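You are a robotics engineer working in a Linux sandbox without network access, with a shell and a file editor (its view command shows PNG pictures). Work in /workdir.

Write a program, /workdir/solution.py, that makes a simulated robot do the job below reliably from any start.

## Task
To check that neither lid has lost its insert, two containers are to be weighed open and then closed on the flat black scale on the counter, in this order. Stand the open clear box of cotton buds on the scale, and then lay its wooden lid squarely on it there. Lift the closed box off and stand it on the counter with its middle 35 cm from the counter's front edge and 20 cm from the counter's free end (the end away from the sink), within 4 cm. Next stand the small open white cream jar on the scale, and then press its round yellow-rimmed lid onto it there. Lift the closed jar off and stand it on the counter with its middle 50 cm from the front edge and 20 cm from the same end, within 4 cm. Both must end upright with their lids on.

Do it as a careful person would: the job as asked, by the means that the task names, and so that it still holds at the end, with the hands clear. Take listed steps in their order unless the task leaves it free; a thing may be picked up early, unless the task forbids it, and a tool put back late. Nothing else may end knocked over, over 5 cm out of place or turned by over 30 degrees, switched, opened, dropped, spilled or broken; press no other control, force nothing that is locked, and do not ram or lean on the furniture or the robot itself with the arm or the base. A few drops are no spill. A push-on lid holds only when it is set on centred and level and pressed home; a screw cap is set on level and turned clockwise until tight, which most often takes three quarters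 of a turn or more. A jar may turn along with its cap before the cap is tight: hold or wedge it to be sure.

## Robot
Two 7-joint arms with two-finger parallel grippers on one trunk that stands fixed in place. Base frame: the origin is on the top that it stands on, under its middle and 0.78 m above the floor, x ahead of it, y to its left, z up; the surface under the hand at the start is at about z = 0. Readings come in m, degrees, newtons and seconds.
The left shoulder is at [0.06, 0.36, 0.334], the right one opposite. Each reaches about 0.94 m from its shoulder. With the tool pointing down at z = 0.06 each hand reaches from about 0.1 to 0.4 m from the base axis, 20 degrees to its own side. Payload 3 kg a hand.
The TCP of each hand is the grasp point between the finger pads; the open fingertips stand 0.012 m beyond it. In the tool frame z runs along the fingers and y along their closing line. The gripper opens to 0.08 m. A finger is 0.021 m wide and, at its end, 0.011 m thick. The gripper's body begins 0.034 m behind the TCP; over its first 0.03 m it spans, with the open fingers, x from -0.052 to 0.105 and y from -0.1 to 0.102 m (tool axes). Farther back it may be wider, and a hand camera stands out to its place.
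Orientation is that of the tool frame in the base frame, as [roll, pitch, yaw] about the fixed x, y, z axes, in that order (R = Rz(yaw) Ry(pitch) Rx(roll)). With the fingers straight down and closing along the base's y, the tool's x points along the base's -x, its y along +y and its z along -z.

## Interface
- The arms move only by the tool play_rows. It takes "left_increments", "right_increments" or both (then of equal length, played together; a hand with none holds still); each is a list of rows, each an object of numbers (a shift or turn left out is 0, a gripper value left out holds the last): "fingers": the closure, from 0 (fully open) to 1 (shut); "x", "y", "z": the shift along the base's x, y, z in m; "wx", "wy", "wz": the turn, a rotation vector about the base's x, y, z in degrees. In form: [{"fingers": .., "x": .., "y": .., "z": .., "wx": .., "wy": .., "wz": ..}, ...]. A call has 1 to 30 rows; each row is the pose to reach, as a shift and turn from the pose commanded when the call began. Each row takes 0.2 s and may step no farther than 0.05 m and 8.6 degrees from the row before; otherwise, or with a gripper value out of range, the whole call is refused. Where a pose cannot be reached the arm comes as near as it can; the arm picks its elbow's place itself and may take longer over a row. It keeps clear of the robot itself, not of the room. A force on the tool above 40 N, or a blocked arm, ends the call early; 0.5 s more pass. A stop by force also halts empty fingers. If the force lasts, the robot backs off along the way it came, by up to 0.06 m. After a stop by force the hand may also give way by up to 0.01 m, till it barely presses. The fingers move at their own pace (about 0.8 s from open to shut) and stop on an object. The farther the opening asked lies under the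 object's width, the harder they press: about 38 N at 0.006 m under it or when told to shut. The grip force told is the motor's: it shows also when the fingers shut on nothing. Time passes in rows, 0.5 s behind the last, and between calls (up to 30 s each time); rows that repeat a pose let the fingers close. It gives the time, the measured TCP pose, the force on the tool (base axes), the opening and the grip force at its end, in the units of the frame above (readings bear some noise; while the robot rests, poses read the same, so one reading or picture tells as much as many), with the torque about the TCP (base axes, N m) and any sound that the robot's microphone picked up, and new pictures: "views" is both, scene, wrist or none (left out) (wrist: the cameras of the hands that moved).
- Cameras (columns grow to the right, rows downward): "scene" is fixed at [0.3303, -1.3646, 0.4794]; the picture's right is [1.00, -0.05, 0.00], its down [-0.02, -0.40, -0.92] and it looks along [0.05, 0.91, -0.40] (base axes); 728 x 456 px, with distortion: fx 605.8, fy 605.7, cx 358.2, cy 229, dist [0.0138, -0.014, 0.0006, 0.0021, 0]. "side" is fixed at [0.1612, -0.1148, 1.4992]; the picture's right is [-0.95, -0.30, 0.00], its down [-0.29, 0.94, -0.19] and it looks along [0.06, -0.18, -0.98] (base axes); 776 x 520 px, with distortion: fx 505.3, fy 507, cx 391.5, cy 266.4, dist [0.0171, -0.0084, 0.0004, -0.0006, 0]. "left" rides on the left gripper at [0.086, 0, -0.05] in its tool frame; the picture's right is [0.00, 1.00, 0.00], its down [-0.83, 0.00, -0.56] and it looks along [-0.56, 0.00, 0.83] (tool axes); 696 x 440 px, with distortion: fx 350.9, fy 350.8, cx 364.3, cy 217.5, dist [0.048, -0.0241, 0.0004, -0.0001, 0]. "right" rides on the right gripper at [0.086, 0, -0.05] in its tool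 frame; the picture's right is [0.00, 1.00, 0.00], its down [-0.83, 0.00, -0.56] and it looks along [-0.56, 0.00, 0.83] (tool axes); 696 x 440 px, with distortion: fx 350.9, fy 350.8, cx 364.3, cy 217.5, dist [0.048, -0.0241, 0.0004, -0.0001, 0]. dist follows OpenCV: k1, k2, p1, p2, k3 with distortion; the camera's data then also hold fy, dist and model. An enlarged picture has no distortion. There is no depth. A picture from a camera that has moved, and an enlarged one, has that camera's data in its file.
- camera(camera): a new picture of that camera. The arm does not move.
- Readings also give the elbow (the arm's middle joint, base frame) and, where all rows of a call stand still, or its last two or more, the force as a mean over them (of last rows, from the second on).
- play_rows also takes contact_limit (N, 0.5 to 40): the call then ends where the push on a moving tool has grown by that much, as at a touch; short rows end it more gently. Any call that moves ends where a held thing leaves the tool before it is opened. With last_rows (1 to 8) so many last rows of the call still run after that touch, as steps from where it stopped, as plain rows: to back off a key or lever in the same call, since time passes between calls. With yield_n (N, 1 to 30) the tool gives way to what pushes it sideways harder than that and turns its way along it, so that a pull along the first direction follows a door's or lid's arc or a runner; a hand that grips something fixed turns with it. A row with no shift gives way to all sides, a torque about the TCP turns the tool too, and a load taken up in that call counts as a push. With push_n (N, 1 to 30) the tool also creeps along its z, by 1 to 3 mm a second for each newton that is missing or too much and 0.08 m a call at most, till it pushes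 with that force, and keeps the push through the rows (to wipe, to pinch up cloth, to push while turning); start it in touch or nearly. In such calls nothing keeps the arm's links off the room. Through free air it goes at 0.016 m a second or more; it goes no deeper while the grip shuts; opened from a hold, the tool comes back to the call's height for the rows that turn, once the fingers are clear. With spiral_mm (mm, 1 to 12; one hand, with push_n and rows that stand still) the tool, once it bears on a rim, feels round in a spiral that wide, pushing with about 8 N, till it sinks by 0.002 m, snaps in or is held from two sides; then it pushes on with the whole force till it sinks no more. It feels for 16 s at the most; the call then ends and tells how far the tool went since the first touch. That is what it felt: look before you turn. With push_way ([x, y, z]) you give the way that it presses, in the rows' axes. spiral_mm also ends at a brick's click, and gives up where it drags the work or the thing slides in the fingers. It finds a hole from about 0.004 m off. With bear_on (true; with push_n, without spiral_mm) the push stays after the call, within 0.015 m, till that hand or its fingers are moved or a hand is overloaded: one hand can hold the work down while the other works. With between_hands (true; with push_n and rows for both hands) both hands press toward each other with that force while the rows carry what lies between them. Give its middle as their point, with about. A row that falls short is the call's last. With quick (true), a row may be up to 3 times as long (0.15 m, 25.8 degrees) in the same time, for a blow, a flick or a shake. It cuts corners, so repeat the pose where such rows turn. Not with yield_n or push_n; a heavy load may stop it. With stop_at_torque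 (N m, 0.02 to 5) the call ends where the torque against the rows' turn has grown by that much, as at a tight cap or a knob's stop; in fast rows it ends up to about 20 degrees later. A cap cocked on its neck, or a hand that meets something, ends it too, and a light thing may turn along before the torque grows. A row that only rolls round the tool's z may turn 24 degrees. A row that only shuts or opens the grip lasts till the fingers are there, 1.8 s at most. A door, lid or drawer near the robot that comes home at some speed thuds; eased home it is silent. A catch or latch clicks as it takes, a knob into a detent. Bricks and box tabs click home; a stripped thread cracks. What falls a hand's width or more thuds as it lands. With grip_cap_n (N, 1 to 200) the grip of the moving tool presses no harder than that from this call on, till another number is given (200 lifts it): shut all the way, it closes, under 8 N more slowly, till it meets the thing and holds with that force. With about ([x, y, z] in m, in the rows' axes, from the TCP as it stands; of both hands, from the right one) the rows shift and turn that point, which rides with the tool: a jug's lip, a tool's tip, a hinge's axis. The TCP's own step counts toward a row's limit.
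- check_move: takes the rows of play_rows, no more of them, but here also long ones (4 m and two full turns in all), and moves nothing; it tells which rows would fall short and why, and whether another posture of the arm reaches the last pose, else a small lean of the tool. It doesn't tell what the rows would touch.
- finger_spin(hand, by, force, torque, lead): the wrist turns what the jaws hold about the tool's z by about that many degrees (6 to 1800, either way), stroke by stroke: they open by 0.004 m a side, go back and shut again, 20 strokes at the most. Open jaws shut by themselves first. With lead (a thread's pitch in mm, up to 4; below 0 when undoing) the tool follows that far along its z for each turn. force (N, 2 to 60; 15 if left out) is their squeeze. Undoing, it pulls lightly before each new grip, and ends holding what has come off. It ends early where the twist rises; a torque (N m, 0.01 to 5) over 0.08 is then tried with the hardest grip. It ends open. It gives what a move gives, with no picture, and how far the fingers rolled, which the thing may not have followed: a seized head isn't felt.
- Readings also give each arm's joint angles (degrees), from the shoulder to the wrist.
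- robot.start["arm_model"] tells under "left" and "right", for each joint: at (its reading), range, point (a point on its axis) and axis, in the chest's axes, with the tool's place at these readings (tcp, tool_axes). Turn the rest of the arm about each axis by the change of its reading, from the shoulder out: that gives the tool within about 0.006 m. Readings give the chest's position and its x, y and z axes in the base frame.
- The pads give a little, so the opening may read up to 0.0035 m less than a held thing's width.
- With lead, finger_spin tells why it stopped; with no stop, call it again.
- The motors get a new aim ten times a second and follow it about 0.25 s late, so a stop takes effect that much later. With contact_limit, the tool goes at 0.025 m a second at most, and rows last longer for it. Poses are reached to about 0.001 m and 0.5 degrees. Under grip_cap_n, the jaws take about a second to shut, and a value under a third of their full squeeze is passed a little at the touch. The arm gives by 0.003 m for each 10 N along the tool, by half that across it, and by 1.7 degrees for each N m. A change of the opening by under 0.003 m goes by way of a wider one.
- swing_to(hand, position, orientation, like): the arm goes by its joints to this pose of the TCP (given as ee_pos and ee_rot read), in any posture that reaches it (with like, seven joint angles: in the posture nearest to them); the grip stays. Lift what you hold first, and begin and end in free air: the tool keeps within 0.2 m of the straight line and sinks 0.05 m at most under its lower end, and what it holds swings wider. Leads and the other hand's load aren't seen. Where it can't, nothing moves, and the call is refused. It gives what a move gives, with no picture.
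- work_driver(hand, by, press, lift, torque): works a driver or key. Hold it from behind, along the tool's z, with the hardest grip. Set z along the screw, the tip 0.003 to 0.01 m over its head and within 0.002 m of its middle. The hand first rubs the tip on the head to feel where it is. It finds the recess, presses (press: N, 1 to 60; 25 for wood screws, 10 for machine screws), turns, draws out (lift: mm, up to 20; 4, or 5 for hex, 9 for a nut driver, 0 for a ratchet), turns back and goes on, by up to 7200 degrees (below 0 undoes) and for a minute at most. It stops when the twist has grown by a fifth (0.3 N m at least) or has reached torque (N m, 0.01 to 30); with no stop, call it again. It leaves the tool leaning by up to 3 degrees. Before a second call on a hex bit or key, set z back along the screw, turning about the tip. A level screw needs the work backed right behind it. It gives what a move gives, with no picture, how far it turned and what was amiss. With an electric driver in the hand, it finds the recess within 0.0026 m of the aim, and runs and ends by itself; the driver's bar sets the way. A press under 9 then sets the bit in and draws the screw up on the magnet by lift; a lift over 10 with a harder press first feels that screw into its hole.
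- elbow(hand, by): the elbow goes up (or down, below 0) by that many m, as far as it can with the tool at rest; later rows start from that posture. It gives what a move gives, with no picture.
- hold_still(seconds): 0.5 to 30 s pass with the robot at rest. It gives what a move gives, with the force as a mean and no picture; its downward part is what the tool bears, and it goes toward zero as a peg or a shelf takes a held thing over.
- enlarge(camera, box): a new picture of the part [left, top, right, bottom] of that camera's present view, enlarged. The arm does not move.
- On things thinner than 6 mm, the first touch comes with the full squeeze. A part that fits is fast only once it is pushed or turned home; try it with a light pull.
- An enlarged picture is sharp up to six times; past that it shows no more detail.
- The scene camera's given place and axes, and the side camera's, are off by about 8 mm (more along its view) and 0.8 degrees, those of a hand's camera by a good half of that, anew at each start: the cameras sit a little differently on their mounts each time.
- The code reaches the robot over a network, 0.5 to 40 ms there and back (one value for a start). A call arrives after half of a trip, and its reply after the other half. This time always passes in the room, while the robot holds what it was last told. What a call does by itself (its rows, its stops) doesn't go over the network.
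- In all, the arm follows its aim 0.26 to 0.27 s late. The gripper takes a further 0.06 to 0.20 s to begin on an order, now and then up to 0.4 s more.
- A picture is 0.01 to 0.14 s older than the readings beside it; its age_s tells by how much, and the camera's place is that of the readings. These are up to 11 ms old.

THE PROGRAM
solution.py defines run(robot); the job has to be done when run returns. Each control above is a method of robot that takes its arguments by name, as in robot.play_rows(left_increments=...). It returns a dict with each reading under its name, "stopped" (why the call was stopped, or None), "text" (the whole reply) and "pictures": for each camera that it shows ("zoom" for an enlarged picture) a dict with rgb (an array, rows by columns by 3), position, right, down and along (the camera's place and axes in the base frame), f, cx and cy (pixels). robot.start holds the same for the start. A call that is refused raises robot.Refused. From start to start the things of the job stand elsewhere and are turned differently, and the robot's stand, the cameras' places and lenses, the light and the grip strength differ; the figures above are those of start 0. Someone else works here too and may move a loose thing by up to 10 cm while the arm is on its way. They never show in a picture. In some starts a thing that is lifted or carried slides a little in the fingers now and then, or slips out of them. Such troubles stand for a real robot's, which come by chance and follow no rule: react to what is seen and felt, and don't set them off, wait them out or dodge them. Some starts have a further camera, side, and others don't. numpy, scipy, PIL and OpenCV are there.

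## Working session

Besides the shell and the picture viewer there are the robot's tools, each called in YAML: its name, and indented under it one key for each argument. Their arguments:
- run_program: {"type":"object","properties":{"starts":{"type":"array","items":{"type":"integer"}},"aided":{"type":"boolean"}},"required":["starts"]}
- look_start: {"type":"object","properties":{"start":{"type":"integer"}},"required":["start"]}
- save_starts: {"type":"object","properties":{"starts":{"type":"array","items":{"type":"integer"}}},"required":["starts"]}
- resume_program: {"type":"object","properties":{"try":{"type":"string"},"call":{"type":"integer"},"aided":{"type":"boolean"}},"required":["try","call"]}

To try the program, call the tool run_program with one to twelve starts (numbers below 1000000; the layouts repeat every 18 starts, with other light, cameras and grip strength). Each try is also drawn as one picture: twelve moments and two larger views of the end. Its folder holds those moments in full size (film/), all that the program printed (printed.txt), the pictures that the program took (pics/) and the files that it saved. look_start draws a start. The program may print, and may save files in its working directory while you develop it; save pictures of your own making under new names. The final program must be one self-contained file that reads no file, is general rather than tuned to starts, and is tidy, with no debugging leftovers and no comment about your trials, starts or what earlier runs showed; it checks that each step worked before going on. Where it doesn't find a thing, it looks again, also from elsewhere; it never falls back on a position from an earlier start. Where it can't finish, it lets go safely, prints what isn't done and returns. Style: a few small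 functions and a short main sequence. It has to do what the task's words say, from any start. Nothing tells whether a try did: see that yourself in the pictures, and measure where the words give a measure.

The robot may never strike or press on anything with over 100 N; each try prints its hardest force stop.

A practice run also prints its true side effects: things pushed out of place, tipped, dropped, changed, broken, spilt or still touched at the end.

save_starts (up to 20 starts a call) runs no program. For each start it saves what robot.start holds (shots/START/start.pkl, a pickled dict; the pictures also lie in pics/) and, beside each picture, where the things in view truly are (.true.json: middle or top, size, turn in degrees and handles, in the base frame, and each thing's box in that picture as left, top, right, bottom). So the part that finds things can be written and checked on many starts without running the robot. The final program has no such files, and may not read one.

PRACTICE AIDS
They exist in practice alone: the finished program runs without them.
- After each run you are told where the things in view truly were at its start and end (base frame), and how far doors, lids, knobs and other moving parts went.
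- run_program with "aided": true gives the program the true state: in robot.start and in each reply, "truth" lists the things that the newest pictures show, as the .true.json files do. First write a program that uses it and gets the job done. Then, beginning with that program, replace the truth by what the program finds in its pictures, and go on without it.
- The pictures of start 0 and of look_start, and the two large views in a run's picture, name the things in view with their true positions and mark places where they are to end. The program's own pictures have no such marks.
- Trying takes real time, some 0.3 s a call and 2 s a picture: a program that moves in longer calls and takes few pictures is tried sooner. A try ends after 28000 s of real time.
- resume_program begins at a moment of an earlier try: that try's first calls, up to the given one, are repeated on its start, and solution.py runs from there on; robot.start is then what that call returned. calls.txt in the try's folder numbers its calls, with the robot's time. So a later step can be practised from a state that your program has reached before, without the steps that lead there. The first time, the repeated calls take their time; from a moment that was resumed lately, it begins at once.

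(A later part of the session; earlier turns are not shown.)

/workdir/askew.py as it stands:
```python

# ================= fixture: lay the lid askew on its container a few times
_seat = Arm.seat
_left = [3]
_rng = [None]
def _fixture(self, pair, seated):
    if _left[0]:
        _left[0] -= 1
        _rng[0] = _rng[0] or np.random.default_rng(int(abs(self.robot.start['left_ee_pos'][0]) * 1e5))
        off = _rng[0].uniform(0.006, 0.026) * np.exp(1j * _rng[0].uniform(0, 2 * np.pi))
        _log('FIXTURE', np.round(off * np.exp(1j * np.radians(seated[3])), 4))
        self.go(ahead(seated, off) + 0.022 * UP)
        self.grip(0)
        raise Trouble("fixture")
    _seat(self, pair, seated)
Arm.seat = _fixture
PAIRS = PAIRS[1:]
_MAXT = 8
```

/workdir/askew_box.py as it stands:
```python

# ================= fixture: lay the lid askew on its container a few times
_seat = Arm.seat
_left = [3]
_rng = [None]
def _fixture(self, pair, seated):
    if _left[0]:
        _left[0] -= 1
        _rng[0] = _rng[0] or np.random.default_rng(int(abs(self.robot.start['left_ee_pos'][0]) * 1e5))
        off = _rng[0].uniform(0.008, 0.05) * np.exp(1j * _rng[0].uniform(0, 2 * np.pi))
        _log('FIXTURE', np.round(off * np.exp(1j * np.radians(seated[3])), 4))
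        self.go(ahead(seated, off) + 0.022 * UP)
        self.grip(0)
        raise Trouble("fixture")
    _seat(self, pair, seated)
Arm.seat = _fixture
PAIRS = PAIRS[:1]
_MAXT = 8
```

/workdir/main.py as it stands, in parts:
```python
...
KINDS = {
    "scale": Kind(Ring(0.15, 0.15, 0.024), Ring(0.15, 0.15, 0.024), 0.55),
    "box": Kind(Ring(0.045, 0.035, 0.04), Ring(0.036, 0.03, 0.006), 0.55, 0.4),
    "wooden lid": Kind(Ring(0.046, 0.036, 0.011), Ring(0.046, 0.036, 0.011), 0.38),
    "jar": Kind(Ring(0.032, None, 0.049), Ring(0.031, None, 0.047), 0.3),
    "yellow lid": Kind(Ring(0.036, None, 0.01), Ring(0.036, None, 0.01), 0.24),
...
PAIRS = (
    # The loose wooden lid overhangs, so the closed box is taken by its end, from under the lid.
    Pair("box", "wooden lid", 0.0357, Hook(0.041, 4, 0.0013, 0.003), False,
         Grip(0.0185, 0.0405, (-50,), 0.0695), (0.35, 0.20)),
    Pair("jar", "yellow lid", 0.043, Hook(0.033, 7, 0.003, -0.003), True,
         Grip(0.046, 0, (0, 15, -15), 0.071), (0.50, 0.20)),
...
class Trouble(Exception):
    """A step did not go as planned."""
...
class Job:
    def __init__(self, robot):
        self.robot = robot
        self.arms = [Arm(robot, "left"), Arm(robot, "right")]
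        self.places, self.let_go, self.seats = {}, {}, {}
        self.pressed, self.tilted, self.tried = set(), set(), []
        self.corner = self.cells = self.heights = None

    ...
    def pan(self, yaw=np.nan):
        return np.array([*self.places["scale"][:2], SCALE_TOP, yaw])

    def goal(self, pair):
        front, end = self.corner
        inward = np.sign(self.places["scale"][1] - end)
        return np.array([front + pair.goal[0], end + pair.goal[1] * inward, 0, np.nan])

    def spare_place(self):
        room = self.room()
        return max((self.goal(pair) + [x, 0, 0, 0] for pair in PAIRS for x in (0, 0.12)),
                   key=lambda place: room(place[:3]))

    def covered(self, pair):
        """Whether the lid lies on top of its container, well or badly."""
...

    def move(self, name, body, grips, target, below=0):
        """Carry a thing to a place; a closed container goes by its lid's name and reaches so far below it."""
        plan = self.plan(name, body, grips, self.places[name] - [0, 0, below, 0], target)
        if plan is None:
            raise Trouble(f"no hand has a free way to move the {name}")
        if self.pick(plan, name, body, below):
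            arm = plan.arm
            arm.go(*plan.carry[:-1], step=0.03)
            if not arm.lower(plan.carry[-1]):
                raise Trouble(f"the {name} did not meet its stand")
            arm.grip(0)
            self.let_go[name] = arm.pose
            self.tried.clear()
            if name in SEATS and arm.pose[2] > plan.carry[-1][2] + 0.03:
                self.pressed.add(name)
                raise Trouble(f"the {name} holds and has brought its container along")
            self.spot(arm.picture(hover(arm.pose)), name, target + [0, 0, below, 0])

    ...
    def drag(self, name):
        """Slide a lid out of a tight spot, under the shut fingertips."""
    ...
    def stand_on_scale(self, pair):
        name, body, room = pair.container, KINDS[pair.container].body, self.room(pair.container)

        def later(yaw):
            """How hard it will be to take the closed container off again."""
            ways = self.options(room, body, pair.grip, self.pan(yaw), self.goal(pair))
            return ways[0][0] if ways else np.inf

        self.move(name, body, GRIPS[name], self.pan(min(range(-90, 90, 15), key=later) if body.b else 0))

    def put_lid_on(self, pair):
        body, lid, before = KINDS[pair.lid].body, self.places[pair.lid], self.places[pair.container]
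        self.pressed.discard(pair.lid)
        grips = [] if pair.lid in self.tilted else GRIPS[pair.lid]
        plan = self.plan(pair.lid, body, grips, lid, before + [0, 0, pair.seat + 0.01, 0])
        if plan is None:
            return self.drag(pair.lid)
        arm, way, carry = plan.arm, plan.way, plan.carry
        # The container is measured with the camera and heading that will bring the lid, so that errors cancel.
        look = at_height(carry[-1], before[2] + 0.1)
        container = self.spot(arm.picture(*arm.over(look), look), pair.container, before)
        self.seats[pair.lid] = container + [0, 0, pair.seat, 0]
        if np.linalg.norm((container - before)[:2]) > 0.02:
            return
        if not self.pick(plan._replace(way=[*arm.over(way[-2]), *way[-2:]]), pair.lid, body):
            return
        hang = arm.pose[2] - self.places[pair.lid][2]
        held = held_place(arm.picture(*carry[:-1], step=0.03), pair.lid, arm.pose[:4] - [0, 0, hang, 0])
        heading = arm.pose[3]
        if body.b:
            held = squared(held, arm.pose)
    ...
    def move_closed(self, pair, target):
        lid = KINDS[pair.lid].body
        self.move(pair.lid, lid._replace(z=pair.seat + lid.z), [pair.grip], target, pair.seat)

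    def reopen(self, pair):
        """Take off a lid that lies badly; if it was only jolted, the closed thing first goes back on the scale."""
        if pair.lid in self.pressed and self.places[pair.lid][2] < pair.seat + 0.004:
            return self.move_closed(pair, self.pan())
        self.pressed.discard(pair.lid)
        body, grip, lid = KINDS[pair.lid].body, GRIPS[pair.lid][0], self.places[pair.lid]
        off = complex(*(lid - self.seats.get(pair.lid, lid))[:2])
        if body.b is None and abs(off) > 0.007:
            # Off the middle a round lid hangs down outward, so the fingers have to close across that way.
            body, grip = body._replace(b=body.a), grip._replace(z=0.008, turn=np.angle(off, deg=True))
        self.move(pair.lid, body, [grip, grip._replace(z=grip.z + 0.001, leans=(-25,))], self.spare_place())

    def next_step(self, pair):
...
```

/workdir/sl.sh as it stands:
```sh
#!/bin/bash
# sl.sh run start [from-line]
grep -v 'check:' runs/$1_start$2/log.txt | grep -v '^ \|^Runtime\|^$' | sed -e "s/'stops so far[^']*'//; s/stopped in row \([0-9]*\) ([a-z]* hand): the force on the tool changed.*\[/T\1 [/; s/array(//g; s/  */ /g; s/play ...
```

```bash
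cd /workdir && for s in 303 309; do echo == $s; W=210 ./sl.sh 047 $s | grep -v 'settle\| pr .*gap 0.0[0-9]* *$' | awk '!/ fit /{if(p!="")print p; p=""; print} / fit /{p=$0}' | sed "s/wall.*'sca'/sca/; s/, 'yel.*//; s/} \[.*//" | grep -v ' T[0-9]* *$\|detect' | head -58 | tail -n +8; done; grep -B6 'out of reach' runs/047_start303/log.txt | cut -c1-260
```

```text
== 303
[49|110s] put_lid_on box
[51|110s] plan 6 left 0 [ 0.5 0.054 0.016 -36. 0. ] via [0. 0.] lift 0.042 [0. 0.] end [ 0.2717 0.0124 0.0857 -14.9 0. ]
[52|115s] fit 9 box [ 0.2717 0.0124 0.024 -15. ] share 0.81 err [ 0.7 -0.6 0. ] yaw 0.0 tilt 0
[53|121s] fit 12 wooden lid [ 0.5009 0.0528 0. -38.8 ] share 1.00 err [ 0.9 -1.2 0. ] yaw 0.2 tilt 0
[65|136s] grip left 1 0.0001 21.5 [ 0.5004 0.0519 0.0163 -38.8005 0.3 ]
[66|137s] TROUBLE the wooden lid is not in the fingers
[92|185s] survey [-0.064 -0.446] sca: [0.272, 0.012, 0.0, 0.0], 'woo': [0.58, 0.054, 0.0, -42.0], 'box': [0.271, 0.015, 0.024, -18.0]
[92|185s] put_lid_on box
[94|185s] plan 10 left 0 [ 0.58 0.054 0.016 -42. 0. ] via [0. 0.] lift 0.042 [0. 0.] end [ 0.2705 0.0145 0.0857 -18. 0. ]
[95|214s] fit 15 box [ 0.2715 0.0122 0.024 -15. ] share 0.83 err [ 0.5 -0.8 0. ] yaw 0.0 tilt 0
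[96|220s] fit 18 wooden lid [ 0.583 0.0518 0. -41. ] share 1.00 err [ 1. -1.2 0. ] yaw 0.0 tilt 0
[108|235s] grip left 1 0.0709 27.8 [ 0.5829 0.0521 0.0156 -41.3 -0. ]
[109|239s] fit 20 wooden lid [ 0.2715 0.0126 0.0856 -17.8 ] share 0.39 err [ 1.5 -1.4 0.6] yaw 0.2 tilt 0
[109|239s] FIXTURE (0.036-0.0201j)
[111|242s] TROUBLE fixture
[136|289s] survey [-0.064 -0.446] sca: [0.272, 0.012, 0.0, 0.0], 'woo': [0.308, -0.006, 0.06, -12.0]
[136|289s] move wooden lid
[138|289s] plan 14 left 0 [ 0.308 -0.006 0.0757 -192. 0. ] via [0. 0.] lift 0.020 [0. 0.] end [ 0.286 -0.246 0.016 -195. 0. ]
[140|323s] fit 22 wooden lid [ 0.3056 -0.0082 0.0639 -14.4 ] share 1.00 err [-0.4 -1.2 -0.1] yaw -0.4 tilt 0
[140|323s] TILTED wooden lid
[144|334s] move wooden lid
[146|334s] plan 17 left 0 [ 0.3056 -0.0082 0.0799 -194.4 0. ] via [0. 0.] lift 0.020 [0. 0.] end [ 0.286 -0.246 0.016 -195. 0. ]
[148|344s] fit 24 wooden lid [ 0.3058 -0.0084 0.0641 -14.4 ] share 1.00 err [-0.2 -1.4 0.1] yaw -0.4 tilt 0
[148|344s] TILTED wooden lid
[158|357s] grip left 1 0.071 27.8 [ 0.3065 -0.0087 0.0797 -194.7 0.1 ]
[163|370s] fit 27 wooden lid [ 0.2847 -0.2482 0. -15.2 ] share 0.97 err [-0.3 -1.2 0. ] yaw -0.2 tilt 0
[165|374s] pr left [0.2865, -0.2476, 0.2602] F [0.1, 1.3, -0.5] gap 0.0798 ['left hand out of reach, approached as far as the arm can: row 6 (row 6: the arm would meet the other arm; short by 0.004']
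[165|374s] TROUBLE the left hand did not arrive: out of reach
[194|423s] survey [-0.064 -0.446] sca: [0.272, 0.012, 0.0, 0.0], 'woo': [0.286, -0.244, 0.0, -18.0], 'box': [0.271, 0.015, 0.024, -18.0]
[194|423s] put_lid_on box
[196|423s] plan 26 left 0 [ 0.286 -0.244 0.016 -198. 0. ] via [0. 0.] lift 0.042 [0. 0.] end [ 0.2705 0.0145 0.0857 -198. 0. ]
[198|456s] fit 30 box [ 0.2713 0.014 0.024 -14.7 ] share 0.61 err [0.3 1. 0. ] yaw 0.3 tilt 0
[199|462s] fit 33 wooden lid [ 0.2849 -0.2482 0. -15.2 ] share 0.99 err [-0.1 -1.2 0. ] yaw -0.2 tilt 0
[207|473s] grip left 1 0.0707 28.1 [ 0.2849 -0.2481 0.016 -195.0002 0.1 ]
[208|477s] fit 35 wooden lid [ 0.2699 0.0152 0.0852 -198.3002] share 0.67 err [-0.1 -0.8 0.2] yaw -0.3 tilt 0
[208|477s] FIXTURE (-0.0101-0.0322j)
[210|480s] TROUBLE fixture
[236|531s] survey [-0.064 -0.446] sca: [0.272, 0.012, 0.0, 0.0], 'woo': [0.262, -0.018, 0.06, -18.0], 'box': [0.272, 0.024, 0.024, -18.0]
[236|531s] move wooden lid
[236|531s] plan 28 None
[236|531s] TROUBLE no hand has a free way to move the wooden lid
[258|599s] survey [-0.064 -0.446] sca: [0.272, 0.012, 0.0, 0.0], 'woo': [0.262, -0.018, 0.06, -18.0], 'box': [0.274, 0.024, 0.024, -18.0]
[258|599s] move wooden lid
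[258|599s] plan 28 None
[258|599s] TROUBLE no hand has a free way to move the wooden lid
[278|664s] survey [-0.064 -0.446] sca: [0.272, 0.012, 0.0, 0.0], 'woo': [0.262, -0.018, 0.06, -18.0], 'box': [0.272, 0.022, 0.024, -18.0]
[278|664s] move wooden lid
[278|664s] plan 28 None
[278|664s] TROUBLE no hand has a free way to move the wooden lid
[300|730s] survey [-0.064 -0.446] sca: [0.272, 0.012, 0.0, 0.0], 'woo': [0.262, -0.018, 0.06, -18.0], 'box': [0.272, 0.022, 0.024, -18.0]
[300|730s] move wooden lid
== 309
[38|90s] put_lid_on box
[38|90s] plan 4 None
[38|90s] drag wooden lid
[40|96s] fit 9 wooden lid [ 0.6318 -0.6768 0. -15.8 ] share 1.00 err [0.8 0.2 0. ] yaw 0.2 tilt 0
[41|99s] grip right 1 0.0002 26.9 [ 0.6126 -0.6701 0.0974 0.0741 15. ]
[48|112s] fit 12 wooden lid [ 0.5958 -0.6671 0. -16.2 ] share 1.00 err [ 0.8 -0.1 0. ] yaw -0.2 tilt 0
[51|119s] put_lid_on box
[53|119s] plan 8 right 0 [ 0.5958 -0.6671 0.016 -16.2 0. ] via [0. 0.] lift 0.042 [0. 0.] end [ 0.276 -0.6899 0.0857 45.3 0. ]
[54|124s] fit 15 box [ 0.2755 -0.6892 0.024 45.4 ] share 0.59 err [-0.5 0.8 0. ] yaw 0.4 tilt 0
[55|131s] fit 18 wooden lid [ 0.5956 -0.6666 0. -16.2 ] share 1.00 err [0.6 0.4 0. ] yaw -0.2 tilt 0
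[67|146s] grip right 1 0.0708 38.5 [ 0.5954 -0.6662 0.0152 -16.4993 -0.1 ]
[68|150s] fit 20 wooden lid [ 0.2764 -0.6906 0.0857 45.3005] share 0.62 err [0.4 0.4 0.7] yaw -0.7 tilt 1
[68|150s] FIXTURE (0.0027+0.0194j)
[70|153s] TROUBLE fixture
[86|184s] survey [-0.06 -1.143] sca: [0.276, -0.688, 0.0, 0.0], 'woo': [0.28, -0.668, 0.06, 48.0]
[86|184s] move wooden lid
[88|184s] plan 12 right 0 [ 0.28 -0.668 0.0757 48. 0. ] via [0. 0.] lift 0.020 [0. 0.] end [ 0.29 -0.943 0.016 45. 0. ]
[89|206s] fit 22 wooden lid [ 0.2784 -0.67 0.064 45.8 ] share 1.00 err [0.4 0. 0. ] yaw -0.2 tilt 0
[89|206s] TILTED wooden lid
[92|212s] move wooden lid
[94|212s] plan 15 right 0 [ 0.2784 -0.67 0.08 45.8 0. ] via [0. 0.] lift 0.020 [0. 0.] end [ 0.29 -0.943 0.016 45. 0. ]
[95|217s] fit 24 wooden lid [ 0.2783 -0.6702 0.0642 45.8 ] share 1.00 err [ 0.3 -0.2 0.2] yaw -0.2 tilt 0
[95|217s] TILTED wooden lid
[105|230s] grip right 1 0.0707 38.7 [ 0.2781 -0.6698 0.0798 46. -0. ]
[110|244s] fit 27 wooden lid [ 0.2911 -0.9431 0. 45. ] share 1.00 err [0.1 0.9 0. ] yaw 0.0 tilt 0
[113|252s] TROUBLE the box or its lid is not found
[126|278s] survey [-0.06 -1.146] sca: [0.276, -0.688, 0.0, 0.0], 'woo': [0.294, -0.938, 0.0, 42.0], 'box': [0.278, -0.687, 0.024, 48.0]
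[126|278s] put_lid_on box
[128|278s] plan 19 right 0 [ 0.294 -0.938 0.016 42. 0. ] via [0. 0.] lift 0.042 [0. 0.] end [ 0.2775 -0.687 0.0857 48. 0. ]
[129|302s] fit 30 box [ 0.2751 -0.6889 0.024 45.4 ] share 0.46 err [-0.9 1.1 0. ] yaw 0.4 tilt 0
[130|307s] fit 33 wooden lid [ 0.291 -0.9433 0. 45. ] share 1.00 err [0. 0.7 0. ] yaw 0.0 tilt 0
[138|319s] grip right 1 0.0 30.2 [ 0.2909 -0.943 0.0157 44.9997 0.1 ]
[139|321s] TROUBLE the wooden lid is not in the fingers
[156|355s] survey [-0.06 -1.146] sca: [0.276, -0.688, 0.0, 0.0], 'woo': [0.198, -0.936, 0.0, 42.0], 'box': [0.278, -0.687, 0.024, 48.0]
[156|355s] put_lid_on box
[158|355s] plan 23 right 0 [ 0.198 -0.936 0.016 42. 0. ] via [0. 0.] lift 0.042 [0. 0.] end [ 0.2775 -0.687 0.0857 48. 0. ]
[159|384s] fit 36 box [ 0.2753 -0.6887 0.024 45.6 ] share 0.39 err [-0.7 1.3 0. ] yaw 0.6 tilt 0
[160|389s] fit 39 wooden lid [ 0.1954 -0.9418 0. 44.5 ] share 1.00 err [0.4 0.2 0. ] yaw 0.5 tilt 0
[168|402s] grip right 1 0.0708 38.9 [ 0.1953 -0.9416 0.0152 44.2 -0.1 ]
[169|406s] fit 41 wooden lid [ 0.2784 -0.6873 0.0856 48.3997] share 0.62 err [0.4 0.7 0.6] yaw 0.4 tilt 0
[169|406s] FIXTURE (0.0388+0.0228j)
[171|409s] TROUBLE fixture
[187|440s] survey [-0.06 -1.143] sca: [0.276, -0.688, 0.0, 0.0], 'woo': [0.318, -0.664, 0.06, 48.0], 'box': [0.27, -0.682, 0.024, 42.0]
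[187|440s] move wooden lid
[187|440s] plan 25 None
[187|440s] TROUBLE no hand has a free way to move the wooden lid
[200|485s] survey [-0.06 -1.146] sca: [0.276, -0.688, 0.0, 0.0], 'woo': [0.316, -0.664, 0.06, 48.0], 'box': [0.27, -0.682, 0.024, 48.0]
[200|485s] move wooden lid
[200|485s] plan 25 None
[200|485s] TROUBLE no hand has a free way to move the wooden lid
[213|529s] survey [-0.06 -1.146] sca: [0.276, -0.688, 0.0, 0.0], 'woo': [0.318, -0.664, 0.06, 48.0], 'box': [0.27, -0.682, 0.024, 48.0]
[161|368s]    play_rows left [0.2862, -0.2473, 0.0158] F [0.6, -0.9, 1.4] gap 0.071 stopped in row 3 (left hand): the force on the tool changed by as much []
[162|369s]   grip left 0 0.0798 0.1 [   0.2861   -0.2473    0.0157 -194.9998    0.1   ]
[163|370s]   detect wooden lid 1 0.94 [  0.286  -0.248   0.    -18.   ]
[163|370s]   fit 25 wooden lid [  0.2844  -0.2482  -0.0005 -15.2   ] share 1.00 err [-0.6 -1.2 -0.5] yaw -0.2 tilt 0
[163|370s]   fit 26 wooden lid [  0.2844  -0.2482  -0.0004 -15.2   ] share 1.00 err [-0.6 -1.2 -0.4] yaw -0.2 tilt 0
[163|370s]   fit 27 wooden lid [  0.2847  -0.2482   0.     -15.2   ] share 0.97 err [-0.3 -1.2  0. ] yaw -0.2 tilt 0
[165|374s]    play_rows left [0.2865, -0.2476, 0.2602] F [0.1, 1.3, -0.5] gap 0.0798  ['left hand out of reach, approached as far as the arm can: row 6 (row 6: the arm would meet the other arm; short by 0.004']
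[165|374s] TROUBLE the left hand did not arrive: out of reach
```

```bash
cd /workdir && cp main.py main_v11a.py && python3 - <<'E'
s = open('main.py').read()
def rep(a, b):
    global s
    assert s.count(a) == 1, (s.count(a), a)
    s = s.replace(a, b)
rep('''        self.places, self.let_go, self.seats = {}, {}, {}
''', '''        self.places, self.let_go, self.origins, self.seats = {}, {}, {}, {}
''')
rep('''    def spare_place(self):
        room = self.room()
        return max((self.goal(pair) + [x, 0, 0, 0] for pair in PAIRS for x in (0, 0.12)),
                   key=lambda place: room(place[:3]))

''', '')
rep('''    def move(self, name, body, grips, target, below=0):
        """Carry a thing to a place; a closed container goes by its lid's name and reaches so far below it."""
        plan = self.plan(name, body, grips, self.places[name] - [0, 0, below, 0], target)
        if plan is None:
            raise Trouble(f"no hand has a free way to move the {name}")
''', '''    def move(self, name, body, grips, *targets, below=0):
        """Carry a thing to the first of these places that it can be brought to.

        A closed container goes by its lid's name and reaches so far below it.
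        """
        for target in targets:
            if plan := self.plan(name, body, grips, self.places[name] - [0, 0, below, 0], target):
                break
        else:
            raise Trouble(f"no hand has a free way to move the {name}")
''')
rep('''[pair.grip], target, pair.seat)''', '''[pair.grip], target, below=pair.seat)''')
rep('''        name, body, room = pair.container, KINDS[pair.container].body, self.room(pair.container)

''', '''        """Stand the open container on the scale's middle, or a little aside if its lid has fallen there."""
        name, body, room = pair.container, KINDS[pair.container].body, self.room(pair.container)
        away = (self.pan(0) - self.places[pair.lid]) * [1, 1, 0, 0]
        aside = away / np.linalg.norm(away) * np.clip(0.12 - np.linalg.norm(away), 0, 0.05)

''')
rep('''pair.grip, self.pan(yaw), self.goal(pair))''', '''pair.grip, self.pan(yaw) + aside, self.goal(pair))''')
rep('''self.pan(min(range(-90, 90, 15), key=later) if body.b else 0))''', '''self.pan(min(range(-90, 90, 15), key=later) if body.b else 0) + aside)''')
rep('''            return self.drag(pair.lid)
''', '''            return self.stand_on_scale(pair) if np.linalg.norm((lid - before)[:2]) < 0.1 else self.drag(pair.lid)
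''')
rep('''        self.seats[pair.lid] = container + [0, 0, pair.seat, 0]
''', '''        self.origins[pair.lid] = np.append(lid[:3], lid[3] if body.b else np.nan)
        self.seats[pair.lid] = container + [0, 0, pair.seat, 0]
''')
rep('''        self.pressed.discard(pair.lid)
        body, grip, lid =''', '''        self.pressed.discard(pair.lid)
        self.places.pop(pair.container, None)
        body, grip, lid =''')
rep('''        self.move(pair.lid, body, [grip, grip._replace(z=grip.z + 0.001, leans=(-25,))], self.spare_place())
''', '''        spare = self.goal(PAIRS[-1])
        self.move(pair.lid, body, [grip, grip._replace(z=grip.z + 0.001, leans=(-25,))],
                  self.origins.get(pair.lid, spare), spare)
''')
open('main.py', 'w').write(s)
E
awk 'length>115{print FILENAME": "FNR": "length}' main.py; sed -i 's/_left = \[3\]/_left = [2]/; s/_MAXT = 8/_MAXT = 7/' askew.py askew_box.py; cat main.py shim.py askew_box.py > solution.py; python3 -c "import ast;ast.parse(open('solution.py').read())"
```

```text
(no output)
```

```bash
cd /workdir && sed -i 's/_rng\[0\].uniform(0.008, 0.05)/(_rng[0].uniform(0.03, 0.05) if _left[0] else _rng[0].uniform(0.05, 0.075))/' askew_box.py && grep -n 'off =' askew_box.py && cat main.py shim.py askew_box.py > solution.py
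```

```text
10:        off = (_rng[0].uniform(0.03, 0.05) if _left[0] else _rng[0].uniform(0.05, 0.075)) * np.exp(1j * _rng[0].uniform(0, 2 * np.pi))
```

run_program:
  starts: [300,303,308,309]
  aided: true

```text
start 300: the program ran to its end; ended at 858 s after 377 calls; force stops 0; side effects: none; picture: runs/048_start300/film.png
truly, at the start (base frame, m): cotton bud box middle [0.458, 0.214, 0.02], turned 2.0 degrees; bathroom scale pan top [0.27, 0.028, 0.024], turned 0.0 degrees; cotton bud box lid middle [0.557, 0.047, 0.006], turned 151.0 degrees; bathroom counter top [0.32, 0.385, 0.0], turned 0.0 degrees; body butter jar middle [0.04, 0.215, 0.025], turned -102.0 degrees; lid middle [0.61, 0.31, 0.202], turned -90.0 degrees; conditioner bottle flip lid middle [0.61, -0.16, 0.2], turned to -0.0 degrees (shut 0.0, open 150.0); mouthwash bottle middle [0.61, 0.31, 0.107], turned -90.0 degrees; conditioner bottle middle [0.61, -0.16, 0.097], turned -90.0 degrees; toothpaste tube middle [0.63, 0.45, 0.083], turned -90.0 degrees; tumbler middle [0.5, 0.4, 0.046], turned -90.0 degrees; cotton bud middle [0.457, 0.24, 0.006], turned 2.0 degrees; cotton bud middle [0.459, 0.229, 0.006], turned 3.0 degrees; cotton bud middle [0.455, 0.234, 0.006], turned 2.0 degrees; cotton bud middle [0.458, 0.223, 0.006], turned 3.0 degrees; soap pump middle [0.414, 0.52, 0.165], slid to -0.0 (shut 0.0, open 0.016)
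truly, at the end (base frame, m): cotton bud box middle [0.288, -0.252, 0.02], turned -30.0 degrees; bathroom scale pan top [0.27, 0.028, 0.024], turned 0.0 degrees; cotton bud box lid middle [0.289, -0.25, 0.042], turned 150.0 degrees; bathroom counter top [0.32, 0.385, 0.0], turned 0.0 degrees; body butter jar middle [0.04, 0.215, 0.025], turned -102.0 degrees; soap pump middle [0.414, 0.52, 0.165], slid to -0.0 (shut 0.0, open 0.016); lid middle [0.61, 0.31, 0.202], turned -90.0 degrees; soap pump collar middle [0.43, 0.52, 0.076], turned 0.0 degrees
truly, parts that move: conditioner bottle flip lid turns from 0 (shut) to 150 (open) degrees: -0 at the start, -0 to -0 on the way, -0 at the end; soap pump slides from 0 (shut) to 16 (open) mm: -0 at the start, -0 to -0 on the way, -0 at the end; tilting mirror glass turns from 0 (shut) to 40 (open) degrees: 0 at the start, 0 to 0 on the way, 0 at the end
Looking again: fixture.
Looking again: the left hand lost what it held.
Looking again: fixture.
Looking again: the right hand lost what it held.
Both containers were weighed open and closed, and stand shut at their places.

start 303: the program ran to its end; ended at 672 s after 298 calls; force stops 0; side effects: none; picture: runs/048_start303/film.png
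truly, at the start (base frame, m): cotton bud box middle [0.475, 0.21, 0.02], turned 0.0 degrees; bathroom scale pan top [0.27, 0.028, 0.024], turned 0.0 degrees; cotton bud box lid middle [0.5, 0.054, 0.006], turned -39.0 degrees; bathroom counter top [0.32, 0.385, 0.0], turned 0.0 degrees; body butter jar middle [0.213, 0.217, 0.025], turned 116.0 degrees; lid middle [0.61, 0.31, 0.202], turned -90.0 degrees; conditioner bottle flip lid middle [0.61, -0.16, 0.2], turned to -0.0 degrees (shut 0.0, open 150.0); mouthwash bottle middle [0.61, 0.31, 0.107], turned -90.0 degrees; conditioner bottle middle [0.61, -0.16, 0.097], turned -90.0 degrees; toothpaste tube middle [0.63, 0.45, 0.083], turned -90.0 degrees; tumbler middle [0.5, 0.4, 0.046], turned -90.0 degrees; soap pump middle [0.414, 0.52, 0.165], slid to -0.0 (shut 0.0, open 0.016); soap pump collar middle [0.43, 0.52, 0.076], turned 0.0 degrees; cotton bud middle [0.475, 0.236, 0.006], turned 0.0 degrees; cotton bud middle [0.473, 0.23, 0.006], turned 0.0 degrees; cotton bud middle [0.477, 0.224, 0.006], turned 0.0 degrees
truly, at the end (base frame, m): cotton bud box middle [0.287, -0.247, 0.02], turned -75.0 degrees; bathroom scale pan top [0.27, 0.028, 0.024], turned 0.0 degrees; cotton bud box lid middle [0.286, -0.246, 0.042], turned -75.0 degrees; bathroom counter top [0.32, 0.385, 0.0], turned 0.0 degrees; body butter jar middle [0.213, 0.217, 0.025], turned 116.0 degrees; soap pump middle [0.414, 0.52, 0.165], slid to -0.0 (shut 0.0, open 0.016); lid middle [0.61, 0.31, 0.202], turned -90.0 degrees; soap pump collar middle [0.43, 0.52, 0.076], turned 0.0 degrees
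truly, parts that move: conditioner bottle flip lid turns from 0 (shut) to 150 (open) degrees: -0 at the start, -0 to -0 on the way, -0 at the end; soap pump slides from 0 (shut) to 16 (open) mm: -0 at the start, -0 to -0 on the way, -0 at the end; tilting mirror glass turns from 0 (shut) to 40 (open) degrees: 0 at the start, 0 to 0 on the way, 0 at the end
Looking again: fixture.
Looking again: the box or its lid is not found.
Looking again: fixture.
Both containers were weighed open and closed, and stand shut at their places.

start 308: the program ran to its end; ended at 805 s after 356 calls; force stops 0; side effects: none; picture: runs/048_start308/film.png
truly, at the start (base frame, m): cotton bud box middle [0.475, 0.11, 0.02], turned 0.0 degrees; bathroom scale pan top [0.27, -0.072, 0.024], turned 0.0 degrees; cotton bud box lid middle [0.643, -0.014, 0.006], turned -104.0 degrees; bathroom counter top [0.32, 0.285, 0.0], turned 0.0 degrees; body butter jar middle [0.173, 0.153, 0.025], turned 118.0 degrees; lid middle [0.61, 0.21, 0.202], turned -90.0 degrees; conditioner bottle flip lid middle [0.61, -0.26, 0.2], turned to -0.0 degrees (shut 0.0, open 150.0); mouthwash bottle middle [0.61, 0.21, 0.107], turned -90.0 degrees; conditioner bottle middle [0.61, -0.26, 0.097], turned -90.0 degrees; cotton bud middle [0.477, 0.124, 0.006], turned 0.0 degrees; cotton bud middle [0.477, 0.107, 0.006], turned 0.0 degrees; cotton bud middle [0.475, 0.119, 0.006], turned 0.0 degrees; cotton bud middle [0.475, 0.136, 0.006], turned 0.0 degrees; cotton bud middle [0.473, 0.13, 0.006], turned 0.0 degrees; cotton bud middle [0.473, 0.113, 0.006], turned 0.0 degrees; cotton bud middle [0.475, 0.101, 0.006], turned 0.0 degrees
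truly, at the end (base frame, m): cotton bud box middle [0.282, -0.345, 0.02], turned -44.0 degrees; bathroom scale pan top [0.27, -0.072, 0.024], turned 0.0 degrees; cotton bud box lid middle [0.282, -0.346, 0.042], turned -44.0 degrees; bathroom counter top [0.32, 0.285, 0.0], turned 0.0 degrees; body butter jar middle [0.173, 0.153, 0.025], turned 118.0 degrees; soap pump middle [0.414, 0.42, 0.165], slid to -0.0 (shut 0.0, open 0.016); soap pump collar middle [0.43, 0.42, 0.076], turned 0.0 degrees; conditioner bottle flip lid middle [0.61, -0.26, 0.2], turned to -0.0 degrees (shut 0.0, open 150.0); tilting mirror glass middle [0.6, 0.53, 0.19], turned to 0.0 degrees (shut 0.0, open 40.0); lid middle [0.61, 0.21, 0.202], turned -90.0 degrees; soap dispenser middle [0.43, 0.42, 0.068], turned 0.0 degrees
truly, parts that move: conditioner bottle flip lid turns from 0 (shut) to 150 (open) degrees: -0 at the start, -0 to -0 on the way, -0 at the end; soap pump slides from 0 (shut) to 16 (open) mm: -0 at the start, -0 to -0 on the way, -0 at the end; tilting mirror glass turns from 0 (shut) to 40 (open) degrees: 0 at the start, 0 to 0 on the way, 0 at the end
Looking again: the wooden lid was not under the fingers.
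Looking again: fixture.
Looking again: the box or its lid is not found.
Looking again: fixture.
Both containers were weighed open and closed, and stand shut at their places.

start 309: the program ran to its end; ended at 555 s after 242 calls; force stops 0; side effects: none; picture: runs/048_start309/film.png
truly, at the start (base frame, m): cotton bud box middle [0.475, -0.49, 0.02], turned 0.0 degrees; bathroom scale pan top [0.27, -0.672, 0.024], turned 0.0 degrees; cotton bud box lid middle [0.631, -0.677, 0.006], turned 164.0 degrees; bathroom counter top [0.32, -0.315, 0.0], turned 0.0 degrees; body butter jar middle [0.111, -0.226, 0.025], turned -30.0 degrees; tilting mirror glass middle [0.6, -0.07, 0.19], turned to 0.0 degrees (shut 0.0, open 40.0); cotton bud middle [0.475, -0.516, 0.006], turned 0.0 degrees; cotton bud middle [0.473, -0.504, 0.006], turned 0.0 degrees; cotton bud middle [0.477, -0.51, 0.006], turned 0.0 degrees; cotton bud middle [0.475, -0.499, 0.006], turned 0.0 degrees; cotton bud middle [0.477, -0.493, 0.006], turned 0.0 degrees; cotton bud middle [0.473, -0.487, 0.006], turned 0.0 degrees; cotton bud middle [0.475, -0.481, 0.006], turned 0.0 degrees; cotton bud middle [0.477, -0.476, 0.006], turned 0.0 degrees; cotton bud middle [0.473, -0.47, 0.006], turned 0.0 degrees; lid middle [0.61, -0.39, 0.202], turned -90.0 degrees
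truly, at the end (base frame, m): cotton bud box middle [0.29, -0.946, 0.02], turned 31.0 degrees; bathroom scale pan top [0.27, -0.672, 0.024], turned 0.0 degrees; cotton bud box lid middle [0.291, -0.945, 0.042], turned -150.0 degrees; bathroom counter top [0.32, -0.315, 0.0], turned 0.0 degrees; body butter jar middle [0.111, -0.226, 0.025], turned -30.0 degrees; ceiling light switch middle [0.51, 0.509, 0.427], turned to 7.0 degrees (shut -7.0, open 7.0); fan switch middle [0.61, 0.509, 0.427], turned to -7.0 degrees (shut -7.0, open 7.0); hair dryer plug middle [0.51, 0.508, 0.17], turned 0.0 degrees; soap pump middle [0.414, -0.18, 0.165], slid to -0.0 (shut 0.0, open 0.016); lid middle [0.61, -0.39, 0.202], turned -90.0 degrees; worn brush head middle [0.6, 0.27, 0.202], turned 0.0 degrees; soap pump collar middle [0.43, -0.18, 0.076], turned 0.0 degrees
truly, parts that move: tilting mirror glass turns from 0 (shut) to 40 (open) degrees: 0 at the start, 0 to 0 on the way, 0 at the end; soap pump slides from 0 (shut) to 16 (open) mm: -0 at the start, -0 to -0 on the way, -0 at the end; hair dryer switch slides from 0 (shut) to 12 (open) mm: -0 at the start, -0 to -0 on the way, -0 at the end; ceiling light switch turns from -7 (shut) to 7 (open) degrees: 7 at the start, 7 to 7 on the way, 7 at the end; fan switch turns from -7 (shut) to 7 (open) degrees: -7 at the start, -7 to -7 on the way, -7 at the end; conditioner bottle flip lid turns from 0 (shut) to 150 (open) degrees: -0 at the start, -0 to -0 on the way, -0 at the end
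Looking again: fixture.
Looking again: the box or its lid is not found.
Looking again: fixture.
Both containers were weighed open and closed, and stand shut at their places.
```

```bash
cd /workdir; for s in 300 303 308 309; do echo == $s; grep 'FIXTURE\|TROUBLE\|nudged\|\] move\|\] drag\|stand_on\|put_lid\|plan .* None' runs/048_start$s/log.txt | sed 's/^\[[^]]*\] *//; s/the //g' | tr '\n' ';' | cut -c1-900; echo; done; sed -i 's/_rng\[0\].uniform(0.006, 0.026)/(_rng[0].uniform(0.012, 0.02) if _left[0] else _rng[0].uniform(0.035, 0.07))/' askew.py; cat main.py shim.py askew.py > solution.py
```

```text
== 300
stand_on_scale box;move box;put_lid_on box;FIXTURE (0.0168+0.0309j);TROUBLE fixture;move wooden lid;move wooden lid;TROUBLE left hand lost what it held;nudged ('wooden lid', 'scale');put_lid_on box;plan 17 None;drag wooden lid;put_lid_on box;FIXTURE (0.0457+0.0452j);TROUBLE fixture;nudged ('wooden lid', 'box');put_lid_on box;plan 25 None;stand_on_scale box;move box;put_lid_on box;TROUBLE right hand lost what it held;put_lid_on box;move wooden lid;

== 303
stand_on_scale box;move box;put_lid_on box;FIXTURE (0.04-0.0224j);TROUBLE fixture;move wooden lid;move wooden lid;TROUBLE box or its lid is not found;put_lid_on box;FIXTURE (-0.0195-0.0623j);TROUBLE fixture;nudged ('wooden lid', 'box');put_lid_on box;plan 21 None;stand_on_scale box;move box;put_lid_on box;move wooden lid;

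== 308
stand_on_scale box;move box;put_lid_on box;plan 4 None;drag wooden lid;TROUBLE wooden lid was not under fingers;put_lid_on box;plan 6 None;drag wooden lid;put_lid_on box;FIXTURE (-0.0292+0.038j);TROUBLE fixture;move wooden lid;move wooden lid;TROUBLE box or its lid is not found;put_lid_on box;FIXTURE (0.0457+0.0267j);TROUBLE fixture;nudged ('wooden lid', 'box');put_lid_on box;plan 25 None;stand_on_scale box;move box;put_lid_on box;move wooden lid;

== 309
stand_on_scale box;move box;put_lid_on box;plan 4 None;drag wooden lid;put_lid_on box;FIXTURE (0.005+0.0351j);TROUBLE fixture;move wooden lid;move wooden lid;TROUBLE box or its lid is not found;put_lid_on box;FIXTURE (0.0626+0.0357j);TROUBLE fixture;nudged ('wooden lid', 'box');put_lid_on box;move wooden lid;
```

run_program:
  starts: [301,304,308,309]
  aided: true

```text
start 301: the program ran to its end; ended at 745 s after 430 calls; force stops 0; side effects: none; picture: runs/049_start301/film.png
truly, at the start (base frame, m): cotton bud box middle [0.494, 0.19, 0.02], turned -153.0 degrees; bathroom scale pan top [0.27, 0.028, 0.024], turned 0.0 degrees; cotton bud box lid middle [0.489, 0.067, 0.006], turned 14.0 degrees; bathroom counter top [0.32, 0.385, 0.0], turned 0.0 degrees; body butter jar middle [-0.014, 0.14, 0.025], turned -138.0 degrees; lid middle [0.61, 0.31, 0.202], turned -90.0 degrees; conditioner bottle flip lid middle [0.61, -0.16, 0.2], turned to -0.0 degrees (shut 0.0, open 150.0); mouthwash bottle middle [0.61, 0.31, 0.107], turned -90.0 degrees; conditioner bottle middle [0.61, -0.16, 0.097], turned -90.0 degrees; succulent middle [0.635, -0.36, 0.053], turned -90.0 degrees; cotton bud middle [0.489, 0.204, 0.006], turned -153.0 degrees; cotton bud middle [0.497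, 0.188, 0.006], turned -153.0 degrees; cotton bud middle [0.49, 0.198, 0.006], turned -154.0 degrees; cotton bud middle [0.498, 0.182, 0.006], turned -153.0 degrees; cotton bud middle [0.491, 0.192, 0.006], turned -154.0 degrees; cotton bud middle [0.505, 0.173, 0.006], turned -154.0 degrees
truly, at the end (base frame, m): cotton bud box middle [0.494, 0.19, 0.02], turned -153.0 degrees; bathroom scale pan top [0.27, 0.028, 0.024], turned 0.0 degrees; cotton bud box lid middle [0.489, 0.067, 0.006], turned 14.0 degrees; bathroom counter top [0.32, 0.385, 0.0], turned 0.0 degrees; body butter jar middle [0.437, -0.251, 0.025], turned -138.0 degrees; soap pump middle [0.414, 0.52, 0.165], slid to -0.0 (shut 0.0, open 0.016); lid middle [0.61, 0.31, 0.202], turned -90.0 degrees; soap pump collar middle [0.43, 0.52, 0.076], turned 0.0 degrees
truly, parts that move: conditioner bottle flip lid turns from 0 (shut) to 150 (open) degrees: -0 at the start, -0 to -0 on the way, -0 at the end; soap pump slides from 0 (shut) to 16 (open) mm: -0 at the start, -0 to -0 on the way, -0 at the end; tilting mirror glass turns from 0 (shut) to 40 (open) degrees: 0 at the start, 0 to 0 on the way, 0 at the end; right upper drawer slides from 0 (shut) to 410 (open) mm: 0 at the start, 0 to 0 on the way, 0 at the end; right lower drawer slides from 0 (shut) to 410 (open) mm: 0 at the start, 0 to 0 on the way, 0 at the end
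Looking again: fixture.
Looking again: fixture.
Both containers were weighed open and closed, and stand shut at their places.

start 304: the program ran to its end; ended at 650 s after 288 calls; force stops 0; side effects: none; picture: runs/049_start304/film.png
truly, at the start (base frame, m): cotton bud box middle [0.489, 0.22, 0.02], turned -110.0 degrees; bathroom scale pan top [0.27, 0.028, 0.024], turned 0.0 degrees; cotton bud box lid middle [0.643, 0.035, 0.006], turned -65.0 degrees; bathroom counter top [0.32, 0.385, 0.0], turned 0.0 degrees; body butter jar middle [0.167, 0.222, 0.025], turned -130.0 degrees; conditioner bottle flip lid middle [0.61, -0.16, 0.2], turned to -0.0 degrees (shut 0.0, open 150.0); lid middle [0.61, 0.31, 0.202], turned -90.0 degrees; conditioner bottle middle [0.61, -0.16, 0.097], turned -90.0 degrees; mouthwash bottle middle [0.61, 0.31, 0.107], turned -90.0 degrees; lid middle [0.51, -0.06, 0.005], turned 0.0 degrees; succulent middle [0.635, -0.36, 0.053], turned -90.0 degrees; toothpaste tube middle [0.63, 0.45, 0.083], turned -90.0 degrees; tumbler middle [0.5, 0.4, 0.046], turned -90.0 degrees; soap pump middle [0.414, 0.52, 0.165], slid to -0.0 (shut 0.0, open 0.016); cotton bud middle [0.514, 0.211, 0.006], turned -110.0 degrees; cotton bud middle [0.509, 0.215, 0.006], turned -110.0 degrees
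truly, at the end (base frame, m): cotton bud box middle [0.489, 0.22, 0.02], turned -110.0 degrees; bathroom scale pan top [0.27, 0.028, 0.024], turned 0.0 degrees; cotton bud box lid middle [0.643, 0.035, 0.006], turned -65.0 degrees; bathroom counter top [0.32, 0.385, 0.0], turned 0.0 degrees; body butter jar middle [0.432, -0.25, 0.025], turned -129.0 degrees; soap pump middle [0.414, 0.52, 0.165], slid to -0.0 (shut 0.0, open 0.016); lid middle [0.61, 0.31, 0.202], turned -90.0 degrees; soap pump collar middle [0.43, 0.52, 0.076], turned 0.0 degrees
truly, parts that move: conditioner bottle flip lid turns from 0 (shut) to 150 (open) degrees: -0 at the start, -0 to -0 on the way, -0 at the end; soap pump slides from 0 (shut) to 16 (open) mm: -0 at the start, -0 to -0 on the way, -0 at the end; tilting mirror glass turns from 0 (shut) to 40 (open) degrees: 0 at the start, 0 to 0 on the way, 0 at the end
Looking again: fixture.
Looking again: the jar or its lid is not found.
Looking again: fixture.
Both containers were weighed open and closed, and stand shut at their places.

start 308: the program ran to its end; ended at 551 s after 216 calls; force stops 0; side effects: none; picture: runs/049_start308/film.png
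truly, at the start (base frame, m): cotton bud box middle [0.475, 0.11, 0.02], turned 0.0 degrees; bathroom scale pan top [0.27, -0.072, 0.024], turned 0.0 degrees; cotton bud box lid middle [0.643, -0.014, 0.006], turned -104.0 degrees; bathroom counter top [0.32, 0.285, 0.0], turned 0.0 degrees; body butter jar middle [0.173, 0.153, 0.025], turned 118.0 degrees; lid middle [0.61, 0.21, 0.202], turned -90.0 degrees; conditioner bottle flip lid middle [0.61, -0.26, 0.2], turned to -0.0 degrees (shut 0.0, open 150.0); mouthwash bottle middle [0.61, 0.21, 0.107], turned -90.0 degrees; conditioner bottle middle [0.61, -0.26, 0.097], turned -90.0 degrees; cotton bud middle [0.477, 0.124, 0.006], turned 0.0 degrees; cotton bud middle [0.477, 0.107, 0.006], turned 0.0 degrees; cotton bud middle [0.475, 0.119, 0.006], turned 0.0 degrees; cotton bud middle [0.475, 0.136, 0.006], turned 0.0 degrees; cotton bud middle [0.473, 0.13, 0.006], turned 0.0 degrees; cotton bud middle [0.473, 0.113, 0.006], turned 0.0 degrees; cotton bud middle [0.475, 0.101, 0.006], turned 0.0 degrees
truly, at the end (base frame, m): cotton bud box middle [0.475, 0.11, 0.02], turned 0.0 degrees; bathroom scale pan top [0.27, -0.072, 0.024], turned 0.0 degrees; cotton bud box lid middle [0.643, -0.014, 0.006], turned -104.0 degrees; bathroom counter top [0.32, 0.285, 0.0], turned 0.0 degrees; body butter jar middle [0.271, -0.088, 0.049], turned 118.0 degrees; soap pump middle [0.414, 0.42, 0.165], slid to -0.0 (shut 0.0, open 0.016); soap pump collar middle [0.43, 0.42, 0.076], turned 0.0 degrees; conditioner bottle flip lid middle [0.61, -0.26, 0.2], turned to -0.0 degrees (shut 0.0, open 150.0); tilting mirror glass middle [0.6, 0.53, 0.19], turned to 0.0 degrees (shut 0.0, open 40.0); lid middle [0.61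, 0.21, 0.202], turned -90.0 degrees; soap dispenser middle [0.43, 0.42, 0.068], turned 0.0 degrees
truly, parts that move: conditioner bottle flip lid turns from 0 (shut) to 150 (open) degrees: -0 at the start, -0 to -0 on the way, -0 at the end; soap pump slides from 0 (shut) to 16 (open) mm: -0 at the start, -0 to -0 on the way, -0 at the end; tilting mirror glass turns from 0 (shut) to 40 (open) degrees: 0 at the start, 0 to 0 on the way, 0 at the end
Looking again: fixture.
Looking again: no hand has a free way to move the yellow lid.
Looking again: no hand has a free way to move the yellow lid.
Looking again: no hand has a free way to move the yellow lid.
Looking again: no hand has a free way to move the yellow lid.
Looking again: no hand has a free way to move the yellow lid.
Looking again: no hand has a free way to move the yellow lid.
CRASH ')
                         ^^^^^^^^^^^^^^^^^^^^^^^^^^^^^^^^^^^^^^^
RuntimeError: too many troubles

start 309: the program ran to its end; ended at 533 s after 249 calls; force stops 0; side effects: none; picture: runs/049_start309/film.png
truly, at the start (base frame, m): cotton bud box middle [0.475, -0.49, 0.02], turned 0.0 degrees; bathroom scale pan top [0.27, -0.672, 0.024], turned 0.0 degrees; cotton bud box lid middle [0.631, -0.677, 0.006], turned 164.0 degrees; bathroom counter top [0.32, -0.315, 0.0], turned 0.0 degrees; body butter jar middle [0.111, -0.226, 0.025], turned -30.0 degrees; tilting mirror glass middle [0.6, -0.07, 0.19], turned to 0.0 degrees (shut 0.0, open 40.0); cotton bud middle [0.475, -0.516, 0.006], turned 0.0 degrees; cotton bud middle [0.473, -0.504, 0.006], turned 0.0 degrees; cotton bud middle [0.477, -0.51, 0.006], turned 0.0 degrees; cotton bud middle [0.475, -0.499, 0.006], turned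 0.0 degrees; cotton bud middle [0.477, -0.493, 0.006], turned 0.0 degrees; cotton bud middle [0.473, -0.487, 0.006], turned 0.0 degrees; cotton bud middle [0.475, -0.481, 0.006], turned 0.0 degrees; cotton bud middle [0.477, -0.476, 0.006], turned 0.0 degrees; cotton bud middle [0.473, -0.47, 0.006], turned 0.0 degrees; lid middle [0.61, -0.39, 0.202], turned -90.0 degrees
truly, at the end (base frame, m): cotton bud box middle [0.475, -0.49, 0.02], turned 0.0 degrees; bathroom scale pan top [0.27, -0.672, 0.024], turned 0.0 degrees; cotton bud box lid middle [0.631, -0.677, 0.006], turned 164.0 degrees; bathroom counter top [0.32, -0.315, 0.0], turned 0.0 degrees; body butter jar middle [0.439, -0.946, 0.025], turned -105.0 degrees; ceiling light switch middle [0.51, 0.509, 0.427], turned to 7.0 degrees (shut -7.0, open 7.0); fan switch middle [0.61, 0.509, 0.427], turned to -7.0 degrees (shut -7.0, open 7.0); hair dryer plug middle [0.51, 0.508, 0.17], turned 0.0 degrees; soap pump middle [0.414, -0.18, 0.165], slid to -0.0 (shut 0.0, open 0.016); lid middle [0.61, -0.39, 0.202], turned -90.0 degrees; worn brush head middle [0.6, 0.27, 0.202], turned 0.0 degrees; soap pump collar middle [0.43, -0.18, 0.076], turned 0.0 degrees
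truly, parts that move: tilting mirror glass turns from 0 (shut) to 40 (open) degrees: 0 at the start, 0 to 0 on the way, 0 at the end; soap pump slides from 0 (shut) to 16 (open) mm: -0 at the start, -0 to -0 on the way, -0 at the end; hair dryer switch slides from 0 (shut) to 12 (open) mm: -0 at the start, -0 to -0 on the way, -0 at the end; ceiling light switch turns from -7 (shut) to 7 (open) degrees: 7 at the start, 7 to 7 on the way, 7 at the end; fan switch turns from -7 (shut) to 7 (open) degrees: -7 at the start, -7 to -7 on the way, -7 at the end; conditioner bottle flip lid turns from 0 (shut) to 150 (open) degrees: -0 at the start, -0 to -0 on the way, -0 at the end; left upper drawer slides from 0 (shut) to 410 (open) mm: 0 at the start, 0 to 0 on the way, 0 at the end; right upper drawer slides from 0 (shut) to 410 (open) mm: 0 at the start, 0 to 0 on the way, 0 at the end
Looking again: fixture.
Looking again: the jar or its lid is not found.
Looking again: fixture.
Both containers were weighed open and closed, and stand shut at their places.
```

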